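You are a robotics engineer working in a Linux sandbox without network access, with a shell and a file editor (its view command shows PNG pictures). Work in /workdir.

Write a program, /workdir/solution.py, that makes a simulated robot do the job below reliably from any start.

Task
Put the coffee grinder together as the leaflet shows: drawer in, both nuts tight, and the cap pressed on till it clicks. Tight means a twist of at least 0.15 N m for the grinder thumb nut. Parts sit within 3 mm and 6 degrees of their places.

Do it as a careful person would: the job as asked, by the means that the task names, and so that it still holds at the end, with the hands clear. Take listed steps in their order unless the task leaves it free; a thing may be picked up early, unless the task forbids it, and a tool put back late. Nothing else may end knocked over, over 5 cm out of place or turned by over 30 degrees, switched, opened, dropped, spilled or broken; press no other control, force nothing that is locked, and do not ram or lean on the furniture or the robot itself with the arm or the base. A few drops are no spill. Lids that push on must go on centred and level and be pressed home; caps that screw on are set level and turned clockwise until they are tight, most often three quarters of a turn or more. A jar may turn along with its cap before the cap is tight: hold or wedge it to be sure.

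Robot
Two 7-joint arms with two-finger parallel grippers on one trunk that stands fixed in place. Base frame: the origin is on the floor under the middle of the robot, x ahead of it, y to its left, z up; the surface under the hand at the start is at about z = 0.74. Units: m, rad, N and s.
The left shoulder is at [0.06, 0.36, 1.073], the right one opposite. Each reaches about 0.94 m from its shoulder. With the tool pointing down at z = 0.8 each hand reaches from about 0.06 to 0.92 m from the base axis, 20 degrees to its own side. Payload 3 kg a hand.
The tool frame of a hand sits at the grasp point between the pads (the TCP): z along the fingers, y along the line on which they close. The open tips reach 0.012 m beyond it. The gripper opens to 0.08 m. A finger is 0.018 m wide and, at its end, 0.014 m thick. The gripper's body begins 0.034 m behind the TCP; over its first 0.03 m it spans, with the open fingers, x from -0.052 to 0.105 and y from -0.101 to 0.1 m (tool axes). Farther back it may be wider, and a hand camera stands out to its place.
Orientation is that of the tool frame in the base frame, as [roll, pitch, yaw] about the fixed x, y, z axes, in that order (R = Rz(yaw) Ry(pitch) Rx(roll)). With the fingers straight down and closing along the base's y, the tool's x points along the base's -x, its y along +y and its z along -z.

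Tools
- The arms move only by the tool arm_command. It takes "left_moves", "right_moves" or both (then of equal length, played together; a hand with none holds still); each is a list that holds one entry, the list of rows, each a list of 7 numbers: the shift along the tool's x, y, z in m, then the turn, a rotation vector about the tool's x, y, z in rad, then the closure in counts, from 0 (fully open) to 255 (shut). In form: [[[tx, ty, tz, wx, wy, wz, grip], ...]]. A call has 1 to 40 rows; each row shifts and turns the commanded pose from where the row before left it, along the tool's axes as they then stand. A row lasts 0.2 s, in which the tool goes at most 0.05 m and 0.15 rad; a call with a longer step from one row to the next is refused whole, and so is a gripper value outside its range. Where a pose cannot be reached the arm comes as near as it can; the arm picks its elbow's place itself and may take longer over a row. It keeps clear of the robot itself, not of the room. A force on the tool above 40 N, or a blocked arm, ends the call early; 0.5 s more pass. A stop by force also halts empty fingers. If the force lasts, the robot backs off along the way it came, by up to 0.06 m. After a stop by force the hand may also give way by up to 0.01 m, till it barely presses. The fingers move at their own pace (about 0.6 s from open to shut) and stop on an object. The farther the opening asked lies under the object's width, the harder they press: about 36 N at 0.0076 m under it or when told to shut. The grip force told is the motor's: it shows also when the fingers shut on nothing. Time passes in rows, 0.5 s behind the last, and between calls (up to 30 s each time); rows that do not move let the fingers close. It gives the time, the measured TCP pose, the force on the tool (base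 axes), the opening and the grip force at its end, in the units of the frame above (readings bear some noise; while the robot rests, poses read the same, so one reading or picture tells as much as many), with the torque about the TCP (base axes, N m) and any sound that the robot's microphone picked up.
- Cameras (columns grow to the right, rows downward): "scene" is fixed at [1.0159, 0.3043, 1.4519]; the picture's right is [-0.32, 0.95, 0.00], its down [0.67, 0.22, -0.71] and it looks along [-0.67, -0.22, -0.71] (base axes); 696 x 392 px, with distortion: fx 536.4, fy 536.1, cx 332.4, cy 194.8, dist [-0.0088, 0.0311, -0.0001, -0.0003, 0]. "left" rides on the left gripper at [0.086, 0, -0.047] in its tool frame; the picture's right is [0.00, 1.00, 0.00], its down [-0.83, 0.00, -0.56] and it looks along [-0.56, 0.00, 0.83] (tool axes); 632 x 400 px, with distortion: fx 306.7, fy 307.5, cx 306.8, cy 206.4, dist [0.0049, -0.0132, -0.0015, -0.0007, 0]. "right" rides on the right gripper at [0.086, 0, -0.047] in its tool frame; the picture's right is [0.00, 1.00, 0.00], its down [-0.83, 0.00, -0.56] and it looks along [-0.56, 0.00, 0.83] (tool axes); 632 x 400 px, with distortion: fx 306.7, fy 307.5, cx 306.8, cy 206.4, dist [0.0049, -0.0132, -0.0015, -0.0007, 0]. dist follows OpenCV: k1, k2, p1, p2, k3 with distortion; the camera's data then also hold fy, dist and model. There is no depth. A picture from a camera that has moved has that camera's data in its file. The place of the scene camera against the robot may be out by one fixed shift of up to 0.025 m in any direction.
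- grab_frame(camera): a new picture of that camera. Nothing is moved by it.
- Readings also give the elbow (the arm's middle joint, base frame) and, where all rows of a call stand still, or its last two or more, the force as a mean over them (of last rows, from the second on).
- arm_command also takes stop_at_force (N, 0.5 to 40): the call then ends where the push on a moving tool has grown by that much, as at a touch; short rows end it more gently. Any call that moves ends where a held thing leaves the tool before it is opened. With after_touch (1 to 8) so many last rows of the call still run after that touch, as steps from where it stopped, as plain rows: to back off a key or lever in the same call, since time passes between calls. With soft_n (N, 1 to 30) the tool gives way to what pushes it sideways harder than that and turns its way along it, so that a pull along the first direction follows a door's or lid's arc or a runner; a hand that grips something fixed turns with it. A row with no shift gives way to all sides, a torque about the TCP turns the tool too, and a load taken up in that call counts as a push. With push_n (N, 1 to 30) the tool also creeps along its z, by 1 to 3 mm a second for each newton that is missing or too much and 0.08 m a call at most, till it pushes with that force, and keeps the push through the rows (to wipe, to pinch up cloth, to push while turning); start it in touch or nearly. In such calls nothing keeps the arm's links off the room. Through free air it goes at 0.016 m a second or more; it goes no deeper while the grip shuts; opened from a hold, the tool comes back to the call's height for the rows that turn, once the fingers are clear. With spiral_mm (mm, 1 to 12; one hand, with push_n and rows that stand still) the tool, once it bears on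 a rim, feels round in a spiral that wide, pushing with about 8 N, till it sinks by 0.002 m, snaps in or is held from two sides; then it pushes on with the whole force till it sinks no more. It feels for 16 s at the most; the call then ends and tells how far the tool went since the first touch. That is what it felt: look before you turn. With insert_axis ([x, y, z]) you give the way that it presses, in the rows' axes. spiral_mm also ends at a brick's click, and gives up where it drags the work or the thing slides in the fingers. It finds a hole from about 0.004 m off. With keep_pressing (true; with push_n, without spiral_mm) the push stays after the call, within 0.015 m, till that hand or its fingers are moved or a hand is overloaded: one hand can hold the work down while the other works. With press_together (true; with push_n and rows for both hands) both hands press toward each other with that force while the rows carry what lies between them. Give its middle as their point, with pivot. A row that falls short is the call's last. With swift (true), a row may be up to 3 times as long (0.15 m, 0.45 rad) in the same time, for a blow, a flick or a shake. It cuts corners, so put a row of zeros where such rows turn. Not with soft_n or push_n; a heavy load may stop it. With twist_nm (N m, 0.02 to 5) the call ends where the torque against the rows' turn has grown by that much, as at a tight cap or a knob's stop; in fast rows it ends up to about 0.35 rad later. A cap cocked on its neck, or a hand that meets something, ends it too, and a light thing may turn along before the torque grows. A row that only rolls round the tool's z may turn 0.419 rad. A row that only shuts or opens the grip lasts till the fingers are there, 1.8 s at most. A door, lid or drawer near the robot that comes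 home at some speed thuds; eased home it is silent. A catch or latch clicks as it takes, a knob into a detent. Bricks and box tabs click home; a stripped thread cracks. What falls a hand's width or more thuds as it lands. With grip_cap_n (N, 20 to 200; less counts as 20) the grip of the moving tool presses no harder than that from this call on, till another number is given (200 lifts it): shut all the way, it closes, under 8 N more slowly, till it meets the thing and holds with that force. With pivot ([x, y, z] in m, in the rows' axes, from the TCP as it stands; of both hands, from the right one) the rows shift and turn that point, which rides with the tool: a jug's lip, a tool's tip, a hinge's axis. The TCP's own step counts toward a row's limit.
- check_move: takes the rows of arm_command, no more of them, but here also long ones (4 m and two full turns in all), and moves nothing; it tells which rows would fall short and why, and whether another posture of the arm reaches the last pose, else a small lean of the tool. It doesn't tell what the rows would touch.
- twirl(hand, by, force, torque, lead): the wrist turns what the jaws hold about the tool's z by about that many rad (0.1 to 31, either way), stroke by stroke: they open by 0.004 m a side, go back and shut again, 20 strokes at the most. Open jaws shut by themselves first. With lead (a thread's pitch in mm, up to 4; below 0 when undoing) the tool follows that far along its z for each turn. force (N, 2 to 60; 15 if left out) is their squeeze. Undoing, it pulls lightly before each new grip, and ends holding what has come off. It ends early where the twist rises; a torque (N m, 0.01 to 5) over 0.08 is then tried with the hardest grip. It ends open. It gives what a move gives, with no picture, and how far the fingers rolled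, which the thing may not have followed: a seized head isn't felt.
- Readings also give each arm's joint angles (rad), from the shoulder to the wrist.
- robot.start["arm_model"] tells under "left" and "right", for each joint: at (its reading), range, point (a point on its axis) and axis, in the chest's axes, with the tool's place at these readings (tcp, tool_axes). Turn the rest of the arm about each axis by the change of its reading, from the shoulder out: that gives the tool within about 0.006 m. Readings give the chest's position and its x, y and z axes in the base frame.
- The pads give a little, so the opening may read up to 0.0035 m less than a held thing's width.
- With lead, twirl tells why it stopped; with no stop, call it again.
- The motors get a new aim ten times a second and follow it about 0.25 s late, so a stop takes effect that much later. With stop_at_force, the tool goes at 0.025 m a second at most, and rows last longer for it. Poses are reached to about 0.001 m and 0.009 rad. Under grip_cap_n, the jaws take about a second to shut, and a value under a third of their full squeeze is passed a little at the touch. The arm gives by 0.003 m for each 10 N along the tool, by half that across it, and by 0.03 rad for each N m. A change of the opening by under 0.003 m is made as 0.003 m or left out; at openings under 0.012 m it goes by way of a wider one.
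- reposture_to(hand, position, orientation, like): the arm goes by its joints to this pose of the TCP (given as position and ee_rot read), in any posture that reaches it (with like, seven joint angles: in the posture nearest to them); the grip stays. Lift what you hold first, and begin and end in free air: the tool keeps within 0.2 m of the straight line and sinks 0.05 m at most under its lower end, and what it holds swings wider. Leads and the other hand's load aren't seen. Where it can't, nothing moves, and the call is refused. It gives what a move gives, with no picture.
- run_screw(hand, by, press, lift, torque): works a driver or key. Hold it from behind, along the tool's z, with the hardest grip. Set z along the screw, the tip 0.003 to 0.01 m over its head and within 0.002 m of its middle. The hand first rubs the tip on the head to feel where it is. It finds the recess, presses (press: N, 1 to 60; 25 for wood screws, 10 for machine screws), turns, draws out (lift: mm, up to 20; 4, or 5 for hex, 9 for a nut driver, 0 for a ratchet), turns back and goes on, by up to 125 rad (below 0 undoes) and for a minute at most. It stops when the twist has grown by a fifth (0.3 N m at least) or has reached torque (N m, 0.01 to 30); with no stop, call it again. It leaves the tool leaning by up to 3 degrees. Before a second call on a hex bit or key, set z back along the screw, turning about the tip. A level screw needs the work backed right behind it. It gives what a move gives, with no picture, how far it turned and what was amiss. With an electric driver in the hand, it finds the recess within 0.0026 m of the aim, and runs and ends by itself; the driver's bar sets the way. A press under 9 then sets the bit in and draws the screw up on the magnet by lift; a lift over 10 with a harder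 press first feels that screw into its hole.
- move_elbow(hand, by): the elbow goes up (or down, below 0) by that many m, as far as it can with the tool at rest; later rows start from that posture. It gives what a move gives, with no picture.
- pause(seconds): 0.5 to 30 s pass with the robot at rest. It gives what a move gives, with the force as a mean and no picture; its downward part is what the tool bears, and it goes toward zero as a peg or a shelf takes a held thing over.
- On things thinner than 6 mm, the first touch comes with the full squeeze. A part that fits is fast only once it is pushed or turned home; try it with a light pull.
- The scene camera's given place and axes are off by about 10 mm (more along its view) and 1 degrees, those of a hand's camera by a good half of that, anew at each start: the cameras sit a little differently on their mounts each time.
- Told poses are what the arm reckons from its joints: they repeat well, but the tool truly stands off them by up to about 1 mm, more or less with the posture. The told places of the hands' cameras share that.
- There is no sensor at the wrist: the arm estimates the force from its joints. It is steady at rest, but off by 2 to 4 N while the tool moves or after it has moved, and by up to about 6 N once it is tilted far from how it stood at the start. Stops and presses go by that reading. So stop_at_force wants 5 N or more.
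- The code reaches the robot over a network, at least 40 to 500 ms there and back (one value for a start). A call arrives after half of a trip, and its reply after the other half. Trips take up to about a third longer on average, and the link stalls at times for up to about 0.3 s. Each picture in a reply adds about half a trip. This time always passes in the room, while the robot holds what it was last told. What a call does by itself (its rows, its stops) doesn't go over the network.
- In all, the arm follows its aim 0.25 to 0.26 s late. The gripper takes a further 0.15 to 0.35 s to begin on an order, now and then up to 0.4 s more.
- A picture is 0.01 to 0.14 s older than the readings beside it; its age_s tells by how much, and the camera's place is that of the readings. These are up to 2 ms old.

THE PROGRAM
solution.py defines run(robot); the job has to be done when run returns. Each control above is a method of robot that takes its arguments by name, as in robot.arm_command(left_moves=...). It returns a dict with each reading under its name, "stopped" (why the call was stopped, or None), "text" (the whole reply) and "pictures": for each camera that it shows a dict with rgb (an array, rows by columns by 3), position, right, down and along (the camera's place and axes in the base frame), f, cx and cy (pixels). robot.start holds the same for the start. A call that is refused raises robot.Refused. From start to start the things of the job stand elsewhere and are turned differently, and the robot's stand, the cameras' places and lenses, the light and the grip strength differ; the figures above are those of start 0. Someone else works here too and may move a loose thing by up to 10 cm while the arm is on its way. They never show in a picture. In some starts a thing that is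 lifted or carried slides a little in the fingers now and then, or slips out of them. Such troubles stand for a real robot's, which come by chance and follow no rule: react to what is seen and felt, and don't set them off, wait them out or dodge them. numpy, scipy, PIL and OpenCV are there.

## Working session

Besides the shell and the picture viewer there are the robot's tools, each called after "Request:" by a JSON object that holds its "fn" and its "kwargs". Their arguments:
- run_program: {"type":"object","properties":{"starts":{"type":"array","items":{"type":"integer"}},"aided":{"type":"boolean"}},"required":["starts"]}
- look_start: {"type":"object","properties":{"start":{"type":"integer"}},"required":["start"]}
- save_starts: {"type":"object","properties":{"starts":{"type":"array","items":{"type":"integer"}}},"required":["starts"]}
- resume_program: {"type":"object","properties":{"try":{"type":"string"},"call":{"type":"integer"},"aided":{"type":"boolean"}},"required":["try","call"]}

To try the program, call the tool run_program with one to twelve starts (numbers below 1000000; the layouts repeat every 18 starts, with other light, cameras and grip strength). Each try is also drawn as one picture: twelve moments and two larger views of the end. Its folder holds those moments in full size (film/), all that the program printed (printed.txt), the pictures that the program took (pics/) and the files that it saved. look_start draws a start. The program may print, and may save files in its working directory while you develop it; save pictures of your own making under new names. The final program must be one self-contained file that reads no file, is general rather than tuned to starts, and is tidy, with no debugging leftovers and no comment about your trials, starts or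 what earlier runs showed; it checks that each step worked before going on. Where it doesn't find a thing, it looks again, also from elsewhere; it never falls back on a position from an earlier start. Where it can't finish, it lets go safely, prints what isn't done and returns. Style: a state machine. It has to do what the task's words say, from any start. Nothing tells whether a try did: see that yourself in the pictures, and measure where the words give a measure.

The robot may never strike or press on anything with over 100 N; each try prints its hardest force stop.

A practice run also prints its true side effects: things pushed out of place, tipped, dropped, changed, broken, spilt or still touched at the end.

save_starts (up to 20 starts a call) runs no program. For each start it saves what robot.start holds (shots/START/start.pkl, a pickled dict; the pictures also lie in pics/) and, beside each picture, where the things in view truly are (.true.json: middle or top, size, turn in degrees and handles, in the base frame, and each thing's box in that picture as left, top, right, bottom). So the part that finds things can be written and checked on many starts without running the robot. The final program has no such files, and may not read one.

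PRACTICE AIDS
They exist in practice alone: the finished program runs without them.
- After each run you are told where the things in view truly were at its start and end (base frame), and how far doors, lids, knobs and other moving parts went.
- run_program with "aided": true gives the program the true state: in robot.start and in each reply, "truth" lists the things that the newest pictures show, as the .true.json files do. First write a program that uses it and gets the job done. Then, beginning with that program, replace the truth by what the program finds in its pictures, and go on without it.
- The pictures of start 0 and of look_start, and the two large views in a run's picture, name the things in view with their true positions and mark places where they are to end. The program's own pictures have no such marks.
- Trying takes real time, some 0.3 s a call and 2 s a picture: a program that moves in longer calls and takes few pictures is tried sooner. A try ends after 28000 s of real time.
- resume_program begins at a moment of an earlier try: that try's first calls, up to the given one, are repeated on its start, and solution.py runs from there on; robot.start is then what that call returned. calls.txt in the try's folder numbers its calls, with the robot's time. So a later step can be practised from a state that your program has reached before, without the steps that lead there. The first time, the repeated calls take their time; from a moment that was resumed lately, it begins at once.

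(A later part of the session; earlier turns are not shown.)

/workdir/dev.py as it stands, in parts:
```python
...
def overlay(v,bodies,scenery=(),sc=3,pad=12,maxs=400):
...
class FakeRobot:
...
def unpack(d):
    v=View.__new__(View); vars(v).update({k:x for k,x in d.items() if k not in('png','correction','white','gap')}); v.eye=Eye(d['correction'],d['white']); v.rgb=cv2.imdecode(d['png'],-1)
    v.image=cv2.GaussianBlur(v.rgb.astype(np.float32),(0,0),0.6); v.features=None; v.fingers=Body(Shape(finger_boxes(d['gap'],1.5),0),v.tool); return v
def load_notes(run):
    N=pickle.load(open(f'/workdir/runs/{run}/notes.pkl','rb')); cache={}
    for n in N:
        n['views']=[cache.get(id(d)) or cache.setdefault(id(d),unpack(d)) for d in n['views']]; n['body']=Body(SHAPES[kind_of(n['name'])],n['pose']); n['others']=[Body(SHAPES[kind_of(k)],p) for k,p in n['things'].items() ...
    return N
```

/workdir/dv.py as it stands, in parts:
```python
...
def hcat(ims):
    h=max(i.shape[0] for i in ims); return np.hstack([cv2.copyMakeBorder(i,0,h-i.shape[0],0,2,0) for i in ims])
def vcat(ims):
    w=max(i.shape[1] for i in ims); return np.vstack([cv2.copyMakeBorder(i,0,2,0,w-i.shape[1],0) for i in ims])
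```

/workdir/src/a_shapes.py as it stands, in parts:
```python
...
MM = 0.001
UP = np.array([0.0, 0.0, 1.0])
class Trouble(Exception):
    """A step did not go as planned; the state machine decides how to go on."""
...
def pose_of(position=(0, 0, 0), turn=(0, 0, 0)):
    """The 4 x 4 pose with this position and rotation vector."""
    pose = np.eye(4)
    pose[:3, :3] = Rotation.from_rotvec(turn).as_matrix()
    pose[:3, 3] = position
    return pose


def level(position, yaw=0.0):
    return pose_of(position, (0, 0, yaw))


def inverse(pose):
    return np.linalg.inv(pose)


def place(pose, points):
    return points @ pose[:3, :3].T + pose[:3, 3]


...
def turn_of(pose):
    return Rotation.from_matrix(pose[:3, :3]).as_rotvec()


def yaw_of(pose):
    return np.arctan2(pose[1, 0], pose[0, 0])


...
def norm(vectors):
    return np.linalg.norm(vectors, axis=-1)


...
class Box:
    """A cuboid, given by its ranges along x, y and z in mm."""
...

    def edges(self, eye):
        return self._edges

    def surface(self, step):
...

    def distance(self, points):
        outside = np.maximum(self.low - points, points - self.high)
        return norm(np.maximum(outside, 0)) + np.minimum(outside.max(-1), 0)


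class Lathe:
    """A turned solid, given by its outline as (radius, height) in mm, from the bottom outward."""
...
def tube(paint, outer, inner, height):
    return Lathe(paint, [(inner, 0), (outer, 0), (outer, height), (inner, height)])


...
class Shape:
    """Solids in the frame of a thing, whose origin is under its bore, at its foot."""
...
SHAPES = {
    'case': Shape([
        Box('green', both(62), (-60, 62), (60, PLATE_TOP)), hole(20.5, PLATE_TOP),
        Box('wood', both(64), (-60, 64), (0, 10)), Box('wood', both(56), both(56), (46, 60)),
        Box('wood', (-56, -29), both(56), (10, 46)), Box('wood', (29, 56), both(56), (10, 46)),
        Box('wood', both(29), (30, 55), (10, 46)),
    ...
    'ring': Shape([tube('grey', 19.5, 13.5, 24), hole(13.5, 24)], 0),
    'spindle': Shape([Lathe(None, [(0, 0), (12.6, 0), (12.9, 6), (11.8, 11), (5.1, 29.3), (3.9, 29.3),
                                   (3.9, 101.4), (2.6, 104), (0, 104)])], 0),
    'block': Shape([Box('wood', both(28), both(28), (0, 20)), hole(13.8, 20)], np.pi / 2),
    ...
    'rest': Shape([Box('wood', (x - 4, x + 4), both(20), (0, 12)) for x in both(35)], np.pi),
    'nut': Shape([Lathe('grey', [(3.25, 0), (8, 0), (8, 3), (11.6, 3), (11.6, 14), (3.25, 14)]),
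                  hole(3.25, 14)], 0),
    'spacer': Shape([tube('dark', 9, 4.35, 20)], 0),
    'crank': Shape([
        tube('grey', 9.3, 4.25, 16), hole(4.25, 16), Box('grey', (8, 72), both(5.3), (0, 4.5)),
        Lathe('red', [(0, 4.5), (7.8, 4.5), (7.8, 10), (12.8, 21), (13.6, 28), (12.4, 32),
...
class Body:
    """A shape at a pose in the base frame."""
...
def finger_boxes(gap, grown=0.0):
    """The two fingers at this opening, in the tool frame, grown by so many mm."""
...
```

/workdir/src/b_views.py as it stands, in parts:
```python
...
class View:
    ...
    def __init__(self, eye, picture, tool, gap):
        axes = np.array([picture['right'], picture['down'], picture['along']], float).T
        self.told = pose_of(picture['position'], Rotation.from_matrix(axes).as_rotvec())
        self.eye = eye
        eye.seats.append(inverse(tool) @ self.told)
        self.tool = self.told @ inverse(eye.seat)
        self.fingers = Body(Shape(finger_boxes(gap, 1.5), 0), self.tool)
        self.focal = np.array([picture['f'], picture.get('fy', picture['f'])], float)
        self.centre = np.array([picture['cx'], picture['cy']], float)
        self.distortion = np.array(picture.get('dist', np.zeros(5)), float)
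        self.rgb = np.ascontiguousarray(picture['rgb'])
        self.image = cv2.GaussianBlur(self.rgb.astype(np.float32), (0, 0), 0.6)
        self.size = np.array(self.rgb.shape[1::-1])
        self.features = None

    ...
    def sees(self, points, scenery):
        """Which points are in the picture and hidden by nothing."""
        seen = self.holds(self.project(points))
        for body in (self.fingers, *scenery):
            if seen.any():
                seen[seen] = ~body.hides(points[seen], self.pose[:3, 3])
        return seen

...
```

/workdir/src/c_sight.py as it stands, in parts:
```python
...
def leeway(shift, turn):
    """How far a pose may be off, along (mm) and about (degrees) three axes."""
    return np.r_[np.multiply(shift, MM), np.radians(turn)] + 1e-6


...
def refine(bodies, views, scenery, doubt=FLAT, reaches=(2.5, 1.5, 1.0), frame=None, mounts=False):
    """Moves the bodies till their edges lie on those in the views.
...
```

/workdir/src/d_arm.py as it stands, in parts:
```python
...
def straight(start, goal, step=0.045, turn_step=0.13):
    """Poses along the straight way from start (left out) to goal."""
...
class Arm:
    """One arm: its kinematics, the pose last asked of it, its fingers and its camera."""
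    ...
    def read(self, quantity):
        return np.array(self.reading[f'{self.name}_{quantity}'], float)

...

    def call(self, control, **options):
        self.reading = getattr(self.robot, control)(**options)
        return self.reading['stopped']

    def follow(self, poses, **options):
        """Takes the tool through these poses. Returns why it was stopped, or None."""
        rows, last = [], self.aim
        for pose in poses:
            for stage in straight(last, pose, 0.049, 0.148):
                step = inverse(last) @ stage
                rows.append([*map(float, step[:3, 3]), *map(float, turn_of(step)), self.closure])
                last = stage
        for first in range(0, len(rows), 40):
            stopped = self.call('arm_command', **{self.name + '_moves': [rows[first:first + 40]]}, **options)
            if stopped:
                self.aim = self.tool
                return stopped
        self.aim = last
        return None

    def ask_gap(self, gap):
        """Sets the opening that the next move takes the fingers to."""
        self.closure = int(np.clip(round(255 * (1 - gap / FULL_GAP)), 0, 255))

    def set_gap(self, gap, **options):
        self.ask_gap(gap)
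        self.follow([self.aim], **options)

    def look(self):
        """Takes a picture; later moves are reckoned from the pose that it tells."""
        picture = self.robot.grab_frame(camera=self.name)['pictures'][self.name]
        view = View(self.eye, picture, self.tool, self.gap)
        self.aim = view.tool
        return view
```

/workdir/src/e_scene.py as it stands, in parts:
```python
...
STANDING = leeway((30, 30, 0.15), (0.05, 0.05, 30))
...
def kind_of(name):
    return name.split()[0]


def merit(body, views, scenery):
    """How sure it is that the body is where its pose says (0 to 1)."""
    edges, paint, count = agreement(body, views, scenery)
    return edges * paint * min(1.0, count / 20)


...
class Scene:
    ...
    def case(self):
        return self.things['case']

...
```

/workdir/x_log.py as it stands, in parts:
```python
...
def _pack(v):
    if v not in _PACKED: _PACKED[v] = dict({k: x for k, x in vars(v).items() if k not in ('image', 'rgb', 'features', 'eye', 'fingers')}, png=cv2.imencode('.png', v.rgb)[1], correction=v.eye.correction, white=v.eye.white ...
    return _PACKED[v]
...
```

View /workdir/start0/pics/000_scene.png

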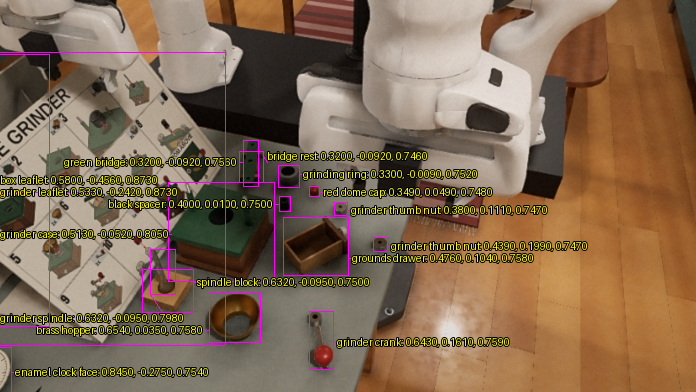

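```bash
cd /workdir; grep -h "CHECK\|held" runs/01[012]_start*/log.txt | cut -c1-120 | head -50; grep -n "set_down" -A12 runs/010_start*/log.txt | cut -c1-150 | head -40
cat > /tmp/a.py <<'E'
from dev import *
R=FakeRobot(0)
for h in('left','right'): print(Arm(R,h).limits.T)
N=load_notes('014_start0')
for n in N:
    c=Body(SHAPES['case'],n['things']['case'].copy()); o=[Body(SHAPES[kind_of(k)],p) for k,p in n['things'].items() if k!='case']
    refine([c],n['views'],o,STANDING,(5,2.5,1.5,.8)); print(n['call'],c.position*1e3,np.degrees(yaw_of(c.pose)),round(merit(c,n['views'],o),2))
E
OMP_NUM_THREADS=1 PYTHONPATH=. python3 /tmp/a.py; ls runs/014_start0/pics | tail -3; cat runs/014_start0/printed.txt | tail -30 | cut -c1-250
```

```text
36   held case 0.80 [-0.5 -0.3  0.1 -0.   0.3  0.2]
50   held drawer 0.74 [-0.3  0.7 -0.7  0.6  0.  -0.1]
35   held drawer 0.74 [-0.1  0.5  0.4  0.8  0.   0. ]
50   held drawer 0.86 [-0.4  0.7 -0.7  0.6  0.  -0.1]
53   held drawer 0.82 [-0.   0.1 -0.1  0.   0.  -0. ]
64   CHECK drawer True [-0.6  0.3 -0.3  0.1 -0.1 -0.1]
73   held ring 0.73 [ 0.2  0.4 -0.2  0.   0.5  0. ]
75   held ring 0.65 [ 0.3  0.1 -0.1  0.   0.1  0. ]
81   CHECK ring True [ 0.3  0.3 -0.5 -0.2 -0.3  0. ]
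90   held spindle 0.64 [ 0.9  0.2  0.2 -0.  -0.2 -0. ]
92   held spindle 0.66 [-0.6 -0.1 -0.  -0.   0.3  0. ]
90   held spindle 0.67 [ 1.7  0.1  0.1 -0.  -0.6 -0. ]
92   held spindle 0.75 [ 0.   0.1  0.   0.  -0.  -0. ]
98   CHECK spindle True [ 0.2 -1.5  0.6 -0.2 -0.1  0. ]
107   held hopper 0.92 [-0.1  0.4  0.4  0.  -0.4 -0. ]
109   held hopper 0.83 [-0.1 -0.   0.1  0.   0.2 -0. ]
115   CHECK hopper True [ 0.2 -0.7  0.4  0.1  0.4  0.1]
124   held bridge 0.76 [-0.1  0.3 -0.   0.  -0.2  0.1]
126   held bridge 0.81 [-0.1 -0.   0.   0.  -0.1  0. ]
130   held bridge 0.78 [-0.1  0.  -0.1 -0.  -0.3  0. ]
136   CHECK bridge True [ 0.1 -0.1 -0.2 -0.  -0.2 -0.4]
145   held nut 1 0.78 [ 0.3  0.4  0.  -0.   0.3  0. ]
147   held nut 1 0.74 [ 0.   0.  -0.  -0.   0.3  0. ]
155   CHECK nut 1 True [ 0.9  1.9 -1.7 -0.1  0.1 -0.2]
164   held nut 2 0.76 [-0.   0.4 -0.  -0.   0.3  0. ]
166   held nut 2 0.78 [-0.   0.  -0.  -0.   0.2  0. ]
174   CHECK nut 2 True [ 2.9 -0.9 -2.5  0.1  0.1 -0.4]
183   held spacer 0.97 [-0.1  0.3  0.1 -0.   0.1  0. ]
185   held spacer 0.95 [-0.1  0.   0.1 -0.  -0.  -0. ]
191   CHECK spacer True [-0.2 -0.3 -0.  -0.  -0.   0. ]
200   held crank 0.79 [ 0.1 -0.5 -0.  -0.1 -0.2 -0.1]
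202   held crank 0.79 [ 0.1  0.   0.   0.  -0.  -0.1]
208   CHECK crank True [ 0.9  0.8 -1.6  0.4  0.5 -0.5]
217   held cap 0.55 [ 0.3  0.2  0.   0.  -0.   0. ]
219   held cap 0.56 [-0.   0.1  0.   0.  -0.   0. ]
225   CHECK cap True [-1.2 -1.2  0.8  0.   0.   0. ]
runs/010_start0/log.txt:60:33 == set_down case t 101.0 real 416
runs/010_start0/log.txt-61-36   held case 0.80 [-0.5 -0.3  0.1 -0.   0.3  0.2]
runs/010_start0/log.txt-62-37   feel short -0.8  [-1.7  1.1 -9.7] gap 41.3 z 77.8
runs/010_start0/log.txt-63-38     text: stopped in row 3 (left hand): the force on the tool changed by as much as was asked; the commanded pose now li
runs/010_start0/log.txt-64-38   feel short 1.7 stopped in row 3 (left hand): the force on the tool changed by as much [-1.2  1.3 -8.3] gap 41.3 z 74.5
runs/010_start0/log.txt-65-41   near case 0.82 [ 506.1  -40.1  740.    -0.     0.  -179.9]
runs/010_start0/log.txt-66-41 == choose case t 118.2 real 515
runs/010_start0/log.txt-67-41 == pick drawer t 118.2 real 515
runs/010_start0/log.txt-68-41   plan left tilt 0 drop 0 cost 0.6 
runs/010_start0/log.txt-69-43   near drawer 0.66 [ 454.3  121.5  740.6    0.    -0.  -127.4]
runs/010_start0/log.txt-70-45   feel short -0.2  [-0.8  1.3  0. ] gap 69.4 z 33.3
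runs/010_start0/log.txt-71-46   track drawer 0.69 [ 454.8  121.2  740.4    0.1   -0.2 -127.4]
runs/010_start0/log.txt-72-46   miss [-0.4  0.1 -0.1]
268_left.png
270_left.json
270_left.pngTraceback (most recent call last):
  File "/tmp/a.py", line 1, in <module>
    from dev import *
  File "/workdir/dev.py", line 3, in <module>
    exec(compile(SRC,'SRC','exec'))
    ~~~~^^^^^^^^^^^^^^^^^^^^^^^^^^^
  File "SRC", line 11, in <module>
    NAMES={'grinder case':('case',[0,-.002]),'grounds drawer':('drawer',[0,-.027]),'grinding ring':('ring',[0,0]),'grinder spindle':('spindle',[0,0]),'brass hopper':('hopper',[0,0]),'green bridge':('bridge',[0,0]),'black spacer':('spacer',[0,0]),'grinder crank':('crank',[-.0375,0]),'grinder thumb nut':('nut',[0,0]),'red dome cap':('cap',[0,0]),'spindle block':('block',[0,0]),'bridge rest':('rest',[0,0])}
    ^^^^^^^^^^
ModuleNotFoundError: No module named 'cv2'
```

```bash
cd /workdir; echo $PYTHONPATH; cp /tmp/a.py t_a.py; OMP_NUM_THREADS=1 python3 t_a.py
cat > t_b.py <<'E'
from dev import *
N=load_notes('014_start0'); n=N[-1]; v0=n['views'][0]
import json
for f in ('268','270'):
    j=json.load(open(f'runs/014_start0/pics/{f}_left.json')); print({k:j[k] for k in ('position','right')})
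ims=[cv2.imread(f'runs/014_start0/pics/{f}_left.png') for f in ('268','270')]
cv2.imwrite('v/a.png',np.hstack(ims))
E
OMP_NUM_THREADS=1 python3 t_b.py
```

```text
[[-2.86 -1.73 -2.86  0.1  -2.86 -0.58 -3.65]
 [ 2.86  1.73  2.86  3.04  2.86  3.12  2.08]]
[[-2.86 -1.73 -2.86  0.1  -2.86 -0.58 -3.65]
 [ 2.86  1.73  2.86  3.04  2.86  3.12  2.08]]
152 [504.55 -38.94 739.93] -178.97582881214063 0.6
155 [504.62 -39.22 739.92] -179.14456908724173 0.63
158 [504.21 -39.54 739.96] -179.24599887913223 0.58
161 [504.77 -39.5  740.12] -179.21139114938094 0.62
164 [504.87 -39.66 739.94] -179.0999554426518 0.61
167 [504.92 -39.63 739.93] -179.38036322414004 0.59
170 [504.99 -39.74 739.96] -179.30144585963006 0.62
173 [504.2  -39.76 739.93] -179.38204533964728 0.56
184 [504.52 -39.6  739.94] -179.43301134062222 0.56
195 [504.89 -39.39 739.96] -179.36911729513008 0.6
206 [504.29 -39.22 740.01] -179.28154357515484 0.56
217 [504.95 -39.36 739.94] -179.467196255323 0.63
228 [504.93 -39.7  739.96] -179.5665570809281 0.62
{'position': [0.5022, 0.0277, 0.921], 'right': [0.7876, 0.6162, -0.0027]}
{'position': [0.519, 0.0384, 0.9213], 'right': [0.9088, 0.4171, -0.0014]}
```

View /workdir/v/a.png

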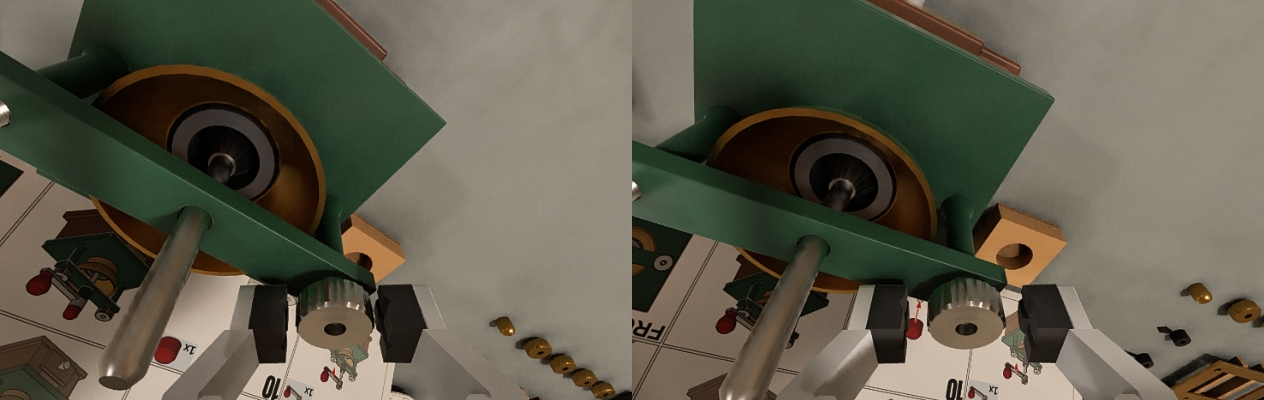

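```bash
cd /workdir; cat >> t_b.py <<'E'
j=json.load(open('runs/014_start0/pics/270_left.json')); print(j.keys())
import copy
v=copy.copy(v0); axes=np.array([j['right'],j['down'],j['along']],float).T; v.told=pose_of(j['position'],Rotation.from_matrix(axes).as_rotvec()); v.rgb=ims[1][...,::-1].copy(); v.image=cv2.GaussianBlur(v.rgb.astype(np.float32),(0,0),0.6)
v.tool=v.told@inverse(v0.told)@v0.tool; v.fingers=Body(Shape(finger_boxes(.037,1.5),0),v.tool)
c=Body(SHAPES['case'],n['things']['case'].copy()); o=[Body(SHAPES[kind_of(k)],p) for k,p in n['things'].items() if k!='case']
refine([c],[v],o,STANDING,(8,5,2.5,1.5,.8)); print(c.position*1e3,np.degrees(yaw_of(c.pose)),round(merit(c,[v],o),2))
E
OMP_NUM_THREADS=1 python3 t_b.py | tail -2
```

```text
dict_keys(['position', 'right', 'down', 'along', 'f', 'cx', 'cy', 'fy', 'dist', 'model', 'age_s'])
[504.76 -39.8  739.95] -179.4647025465255 0.66
```

```bash
cd /workdir; cat lay.py | head -20; python3 - <<'E'
import json,glob
f=sorted(glob.glob('shots/0/pics/*scene.true.json'))[0]
d=json.load(open(f)); print(type(d)); 
for t in (d if isinstance(d,list) else d['things'])[:30]: print(str(t)[:330])
E
```

```text
import json,numpy as np,cv2,pickle
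def truth(s):
    seen={}
    for ss in (s%18,s%18+18):
      for c in ['scene','left','right']:
        for t in json.load(open(f'shots/{ss}/pics/000_{c}.true.json'))['things']:
            if not any(n==t['name'] and np.hypot(*(np.array(k[:2])-t['centre'][:2]))<0.01 for n,k in seen): seen[(t['name'],tuple(t['centre']))]=t
    return list(seen.values())
if __name__=='__main__':
    ims=[]; S=450
    col={'grinder case':(0,120,0),'grounds drawer':(30,90,160),'grinding ring':(90,90,90),'grinder spindle':(255,0,0),'brass hopper':(0,170,220),'green bridge':(0,200,0),'black spacer':(0,0,0),'grinder crank':(200,0,200),'grinder thumb nut':(200,150,0),'red dome cap':(0,0,255)}
    for s in range(18):
        im=np.full((int(.8*S),int(.85*S),3),255,np.uint8)
        f=lambda p:(int((.3-p[1])*S),int((.98-p[0])*S))
        for t in truth(s):
            a=np.radians(t['yaw']);R=np.array([[np.cos(a),-np.sin(a)],[np.sin(a),np.cos(a)]]);c=np.array(t['centre'][:2]);h=np.array(t['size'][:2])/2
            P=[f(c+R@(h*k)) for k in ([1,1],[1,-1],[-1,-1],[-1,1])]
            cv2.polylines(im,[np.array(P)],True,col.get(t['name'],(190,190,190)),2 if t['name'] in col else 1)
            if t['name'] in('grinder case','grounds drawer'): cv2.line(im,f(c),f(c+R@[0,-.09 if 'case' in t['name'] else -.06]),col[t['name']],2)
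        for sy in (.36,-.36): cv2.circle(im,f((.06,sy)),int(.8*S),(220,220,255),1)
<class 'dict'>
{'name': 'grinder case', 'centre': [0.513, -0.052, 0.805], 'size': [0.128, 0.124, 0.131], 'yaw': -90.0, 'tilt': 0, 'foot_top_z': [0.74, 0.871], 'box': [168, 182, 274, 281]}
{'name': 'grounds drawer', 'centre': [0.476, 0.104, 0.758], 'size': [0.066, 0.108, 0.036], 'yaw': -127.0, 'tilt': 0, 'foot_top_z': [0.74, 0.776], 'box': [283, 217, 348, 275]}
{'name': 'grinding ring', 'centre': [0.33, -0.009, 0.752], 'size': [0.04, 0.04, 0.024], 'yaw': -113.0, 'tilt': 0, 'foot_top_z': [0.74, 0.764], 'box': [278, 165, 299, 187]}
{'name': 'grinder spindle', 'centre': [0.632, -0.095, 0.798], 'size': [0.026, 0.026, 0.104], 'yaw': 180.0, 'tilt': 0, 'foot_top_z': [0.746, 0.85], 'box': [150, 249, 175, 294]}
{'name': 'brass hopper', 'centre': [0.654, 0.035, 0.758], 'size': [0.074, 0.072, 0.036], 'yaw': -9.0, 'tilt': 0, 'foot_top_z': [0.74, 0.776], 'box': [209, 293, 260, 342]}
{'name': 'green bridge', 'centre': [0.32, -0.092, 0.756], 'size': [0.124, 0.02, 0.008], 'yaw': -161.0, 'tilt': 0, 'foot_top_z': [0.752, 0.76], 'box': [243, 140, 258, 186]}
{'name': 'black spacer', 'centre': [0.4, 0.01, 0.75], 'size': [0.018, 0.017, 0.02], 'yaw': 27.0, 'tilt': 0, 'foot_top_z': [0.74, 0.76], 'box': [279, 196, 290, 211]}
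{'name': 'grinder crank', 'centre': [0.643, 0.161, 0.759], 'size': [0.093, 0.027, 0.038], 'yaw': 29.0, 'tilt': 0, 'foot_top_z': [0.74, 0.778], 'box': [309, 311, 333, 369]}
{'name': 'grinder thumb nut', 'centre': [0.439, 0.199, 0.747], 'size': [0.024, 0.024, 0.014], 'yaw': 69.0, 'tilt': 0, 'foot_top_z': [0.74, 0.754], 'box': [373, 237, 387, 251]}
{'name': 'grinder thumb nut', 'centre': [0.38, 0.111, 0.747], 'size': [0.024, 0.024, 0.014], 'yaw': -43.0, 'tilt': 0, 'foot_top_z': [0.74, 0.754], 'box': [334, 202, 347, 215]}
{'name': 'red dome cap', 'centre': [0.349, 0.049, 0.748], 'size': [0.018, 0.018, 0.016], 'yaw': 176.0, 'tilt': 0, 'foot_top_z': [0.74, 0.756], 'box': [309, 186, 319, 196]}
{'name': 'grinder leaflet', 'centre': [0.533, -0.242, 0.873], 'size': [0.42, 0.193, 0.265], 'yaw': -179.0, 'tilt': 0, 'foot_top_z': [0.74, 1.005], 'box': [-36, 52, 225, 345]}
{'name': 'box leaflet', 'centre': [0.58, -0.456, 0.873], 'size': [0.42, 0.193, 0.265], 'yaw': 0.0, 'tilt': 0, 'foot_top_z': [0.74, 1.005], 'box': [-36, 54, 49, 326]}
{'name': 'spindle block', 'centre': [0.632, -0.095, 0.75], 'size': [0.056, 0.056, 0.02], 'yaw': 180.0, 'tilt': 0, 'foot_top_z': [0.74, 0.76], 'box': [142, 269, 193, 312]}
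{'name': 'bridge rest', 'centre': [0.32, -0.092, 0.746], 'size': [0.078, 0.04, 0.012], 'yaw': -161.0, 'tilt': 0, 'foot_top_z': [0.74, 0.752], 'box': [239, 151, 263, 182]}
{'name': 'enamel clock face', 'centre': [0.845, -0.275, 0.754], 'size': [0.096, 0.094, 0.017], 'yaw': 180.0, 'tilt': 0, 'foot_top_z': [0.746, 0.763], 'box': [-36, 347, 11, 401]}
```

```bash
cd /workdir; cp -r src src_bak1; python3 - <<'E'
import re
def sub(f,a,b,n=1):
    s=open('src/'+f).read(); assert s.count(a)>=1,(f,a); assert n==0 or s.count(a)==n,(f,a,s.count(a)); open('src/'+f,'w').write(s.replace(a,b))
f='a_shapes.py'
sub(f,"""[(0, 0), (12.6, 0), (12.9, 6), (11.8, 11), (5.1, 29.3), (3.9, 29.3),
                                   (3.9, 101.4), (2.6, 104), (0, 104)]""","""[(0, 0), (12.6, 0), (12.9, 6), (11.8, 11), (5.1, 27.9), (4, 27.9),
                                   (4, 101.3), (2.5, 104), (0, 104)]""")
sub(f,"(8, 3), (11.6, 3), (11.6, 14), (3.25, 14)","(8, 4), (11.2, 4), (11.2, 14), (3.25, 14)")
sub(f,"tube('dark', 9, 4.35, 20)","tube('dark', 9, 4.45, 20)")
sub(f,"tube('grey', 9.3, 4.25, 16)","tube('grey', 9.5, 4.25, 16)")
sub(f,"""    def edges(self, eye):
        return self._edges
""","""    def moved(self, shift):
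        return Box(self.paint, *((np.array([self.low, self.high]) + shift) / MM).T)

    def edges(self, eye):
        return self._edges
""")
sub(f,"""    def edges(self, eye):
        \"\"\"Points and tangents of the sharp""","""    def moved(self, shift):
        at = (self.pose[:3, 3] + shift) / MM
        return Lathe(self.paint, self.corners / MM, at, turn_of(self.pose))

    def edges(self, eye):
        \"\"\"Points and tangents of the sharp""")
sub(f,"""
    def distance(self, points):
        outside = np.maximum(self.low - points, points - self.high)
        return norm(np.maximum(outside, 0)) + np.minimum(outside.max(-1), 0)
""","")
f='b_views.py'
sub(f,"self.fingers = Body(Shape(finger_boxes(gap, 1.5), 0), self.tool)","self.foreground = [Body(Shape(finger_boxes(gap, 1.5), 0), self.tool)]")
sub(f,"(self.fingers, *scenery)","(*self.foreground, *scenery)")
f='d_arm.py'
s=open('src/'+f).read()
i=s.index("    def call(self, control"); j=s.index("    def ask_gap")
s=s[:i]+'''    def call(self, control, **options):
        """Works one of the robot's controls. Returns why it was stopped, or None."""
        try:
            self.reading = getattr(self.robot, control)(**options)
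        except self.robot.Refused as refusal:
            raise Trouble(f'{control} was refused: {refusal}') from None
        return self.reading['stopped']

    def play(self, steps, **options):
        """Moves the tool by these steps, each in its own axes. Returns why it stopped, or None."""
        for first in range(0, len(steps), 40):
            batch = steps[first:first + 40]
            rows = [[*map(float, s[:3, 3]), *map(float, turn_of(s)), self.closure] for s in batch]
            stopped = self.call('arm_command', **{self.name + '_moves': [rows]}, **options)
            if stopped:
                self.aim = self.tool
                return stopped
            self.aim = functools.reduce(np.matmul, batch, self.aim)
        return None

    def follow(self, poses, **options):
        """Takes the tool through these poses. Returns why it was stopped, or None."""
        stages = [self.aim]
        for pose in poses:
            stages += straight(stages[-1], pose, 0.049, 0.148)
        return self.play([inverse(a) @ b for a, b in zip(stages, stages[1:])], **options)

    def roll(self, angle, advance=0.0):
        """Sets the fingers as asked, then rolls the tool about its z while it advances along it."""
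        count = int(abs(angle) / 0.4) + 1
        step = pose_of((0, 0, advance / count), (0, 0, angle / count))
        return self.play([np.eye(4)] + [step] * count)

'''+s[j:]
open('src/'+f,'w').write(s)
E
sed -i "s/'eye', 'fingers')/'eye', 'foreground')/; s/v.fingers.shape/v.foreground[0].shape/" x_log.py
sed -i "s/v.fingers=Body(Shape(finger_boxes(d\['gap'\],1.5),0),v.tool)/v.foreground=[Body(Shape(finger_boxes(d['gap'],1.5),0),v.tool)]/" dev.py; grep -n "fingers" dev.py x_log.py src/*.py | cut -c1-140
```

```text
src/a_shapes.py:292:    """The two fingers at this opening, in the tool frame, grown by so many mm."""
src/b_views.py:27:    """One picture, with the camera's pose and the fingers that stand in it."""
src/d_arm.py:30:    """One arm: its kinematics, the pose last asked of it, its fingers and its camera."""
src/d_arm.py:143:        """Sets the fingers as asked, then rolls the tool about its z while it advances along it."""
src/d_arm.py:149:        """Sets the opening that the next move takes the fingers to."""
src/f_plan.py:13:    headings: tuple = (0,)  # 0: the fingers close along the part's y; 90: along its x
src/f_plan.py:65:    """How far before its seat the drawer has to be let go, for the fingers to clear the case."""
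src/f_plan.py:116:def hand_costs(tools, gaps, for_fingers, for_hand):
src/f_plan.py:120:    fingers = np.vstack([finger_cloud(gap) for gap in gaps])
src/f_plan.py:122:        tips, hand = carried(tools[tight], fingers), carried(tools[tight], HAND_CLOUD)
src/f_plan.py:123:        clear = ((tips[..., 2] > for_fingers.under(tips, margin) + 0.3 * MM).all(1)
src/f_plan.py:129:    return costs + 1.5 * (sight[..., 2] < for_fingers.under(sight, 3 * MM)).any(1)
src/g_job.py:113:            raise Trouble(f'the {self.plan.name} is not in the fingers')
src/g_job.py:132:        """Takes a picture, and measures in it how the held part sits in the fingers."""
src/g_job.py:203:            raise Trouble(f'the fingers met something on the way to the {plan.name}')
src/g_job.py:206:            raise Trouble(f'the {plan.name} is not between the fingers')
```

```bash
cd /workdir; cat > t_b.py <<'E'
from dev import *
N=load_notes('012_start0'); ims=[]
for n in N:
    if n['what']=='track' and n['name'] in('spindle','crank') and n['call']>100:
        name='crank' if n['call']>=208 else 'spindle'; case=level(n['things']['case'][:3,3],yaw_of(n['things']['case']))
        o=[Body(SHAPES[kind_of(k)],p) for k,p in n['things'].items() if k!=name]
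        if name=='crank':
            b=Body(SHAPES[name],case@pose_of((.0015,0,.140),(0,.07,0))); refine([b],n['views'],o,leeway((1.5,1.5,.2),(1.5,1.5,3)),(3,2,1.2,.7)); top=16
        else:
            b=Body(SHAPES[name],case@pose_of((0,0,.060))); refine([b],n['views'],o,leeway((.5,.5,.1),(.6,.6,.01)),(2,1.2,.7)); top=104
        r=inverse(case)@b.pose; print(n['call'],name,r[:3,3]*1e3,np.degrees(turn_of(r)),'top',place(r,top*MM*UP)*1e3,round(merit(b,n['views'],o),2))
        ims.append(overlay(n['views'][-1],[b],o,sc=4,maxs=330))
cv2.imwrite('v/a.png',vcat([hcat(ims[i:i+5]) for i in range(0,len(ims),5)]) if 0 else hcat(ims))
E
OMP_NUM_THREADS=1 python3 t_b.py; cat dv.py
```

```text
124 spindle [-0.  0. 60.] [ 0.  0. -0.] top [ -0.   0. 164.] 0.0
126 spindle [ 0.  0. 60.] [0. 0. 0.] top [  0.   0. 164.] 0.0
183 spindle [-0.03  0.02 60.  ] [-0.03 -0.19 -0.  ] top [ -0.37   0.08 164.  ] 0.69
185 spindle [ 0.16 -0.05 60.  ] [ 0.1   0.34 -0.  ] top [  0.78  -0.23 164.  ] 0.35
196 spindle [-0.  0. 60.] [0. 0. 0.] top [ -0.   0. 164.] 0.0
200 spindle [-0.07 -0.04 60.  ] [ 0.14 -0.23 -0.  ] top [ -0.49  -0.3  164.  ] 0.99
202 spindle [-0.03 -0.06 60.  ] [ 0.19 -0.09  0.  ] top [ -0.18  -0.41 164.  ] 0.35
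208 crank [  2.18   0.22 140.29] [3.28 5.05 0.6 ] top [  3.6   -0.69 156.21] 0.59
217 crank [  2.2    0.38 140.06] [ 0.47  4.5  -0.59] top [  3.46   0.25 156.01] 0.73
219 crank [  2.23   0.67 140.08] [ 0.41  4.28 -1.11] top [  3.42   0.54 156.03] 0.77
import numpy as np, cv2, json, glob, pickle
from scipy.spatial.transform import Rotation as Rot
from scipy.optimize import least_squares
def loadpic(f):
    d=json.load(open(f[:-4]+'.json')); d['rgb']=cv2.imread(f)[:,:,::-1].copy(); d['name']=f
    for k in ('position','right','down','along','dist'): d[k]=np.array(d[k],float)
    return d
class Cam:
    def __init__(s,pic,delta=np.zeros(6)):
        R=np.array([pic['right'],pic['down'],pic['along']]).T; U,_,V=np.linalg.svd(R); R=U@V
        s.R0,s.p0=R,np.array(pic['position']); s.pic=pic
        s.K=np.array([[pic['f'],0,pic['cx']],[0,pic['fy'],pic['cy']],[0,0,1]]); s.d=np.array(pic['dist'],float); s.set(delta)
    def set(s,delta):
        s.p=s.p0+s.R0@delta[:3]; s.R=s.R0@Rot.from_rotvec(delta[3:6]).as_matrix(); return s
    def proj(s,P):
        c=(np.asarray(P,float)-s.p)@s.R; x,y=c[...,0]/c[...,2],c[...,1]/c[...,2]; r=x*x+y*y
        k1,k2,p1,p2,k3=s.d; g=1+r*(k1+r*(k2+r*k3))
        return np.stack([s.K[0,0]*(x*g+2*p1*x*y+p2*(r+2*x*x))+s.K[0,2],s.K[1,1]*(y*g+p1*(r+2*y*y)+2*p2*x*y)+s.K[1,2]],-1)
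    def ray(s,uv):
        n=cv2.undistortPoints(np.asarray(uv,float).reshape(-1,1,2),s.K,s.d).reshape(-1,2)
        d=np.c_[n,np.ones(len(n))]@s.R.T; return d/np.linalg.norm(d,axis=1)[:,None]
    def onz(s,uv,z):
        d=s.ray(uv); return s.p+d*((z-s.p[2])/d[:,2])[:,None]
def rect(cam,O,U,V,ur,vr,res,grid=0.01):
    us=np.arange(ur[0],ur[1],res); vs=np.arange(vr[1],vr[0],-res)
    P=np.array(O)+us[None,:,None]*np.array(U)+vs[:,None,None]*np.array(V)
    uv=cam.proj(P).astype(np.float32)
    im=cv2.remap(cam.pic['rgb'][:,:,::-1],uv[...,0],uv[...,1],cv2.INTER_CUBIC)
    im=(255*(im/255.)**0.7).astype(np.uint8); ov=im.copy()
    if grid:
        for u in np.arange(np.ceil(ur[0]/grid),ur[1]/grid):
            c=int(round((u*grid-ur[0])/res)); cv2.line(ov,(c,0),(c,9999),(255,255,0),1); cv2.putText(im,'%d'%round(u*grid*1000),(c+1,10),0,0.33,(0,0,255)); cv2.putText(ov,'%d'%round(u*grid*1000),(c+1,10),0,0.33,(0,0,255))
        for v in np.arange(np.ceil(vr[0]/grid),vr[1]/grid):
            c=int(round((vr[1]-v*grid)/res)); cv2.line(ov,(0,c),(9999,c),(255,255,0),1); cv2.putText(im,'%d'%round(v*grid*1000),(1,c-1),0,0.33,(0,0,255)); cv2.putText(ov,'%d'%round(v*grid*1000),(1,c-1),0,0.33,(0,0,255))
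    return cv2.addWeighted(im,0.75,ov,0.25,0)
def pose(r,h): return np.array(r[h+'_position']), Rot.from_euler('xyz',r[h+'_ee_rot']).as_matrix()
def hcat(ims):
    h=max(i.shape[0] for i in ims); return np.hstack([cv2.copyMakeBorder(i,0,h-i.shape[0],0,2,0) for i in ims])
def vcat(ims):
    w=max(i.shape[1] for i in ims); return np.vstack([cv2.copyMakeBorder(i,0,2,0,w-i.shape[1],0) for i in ims])
```

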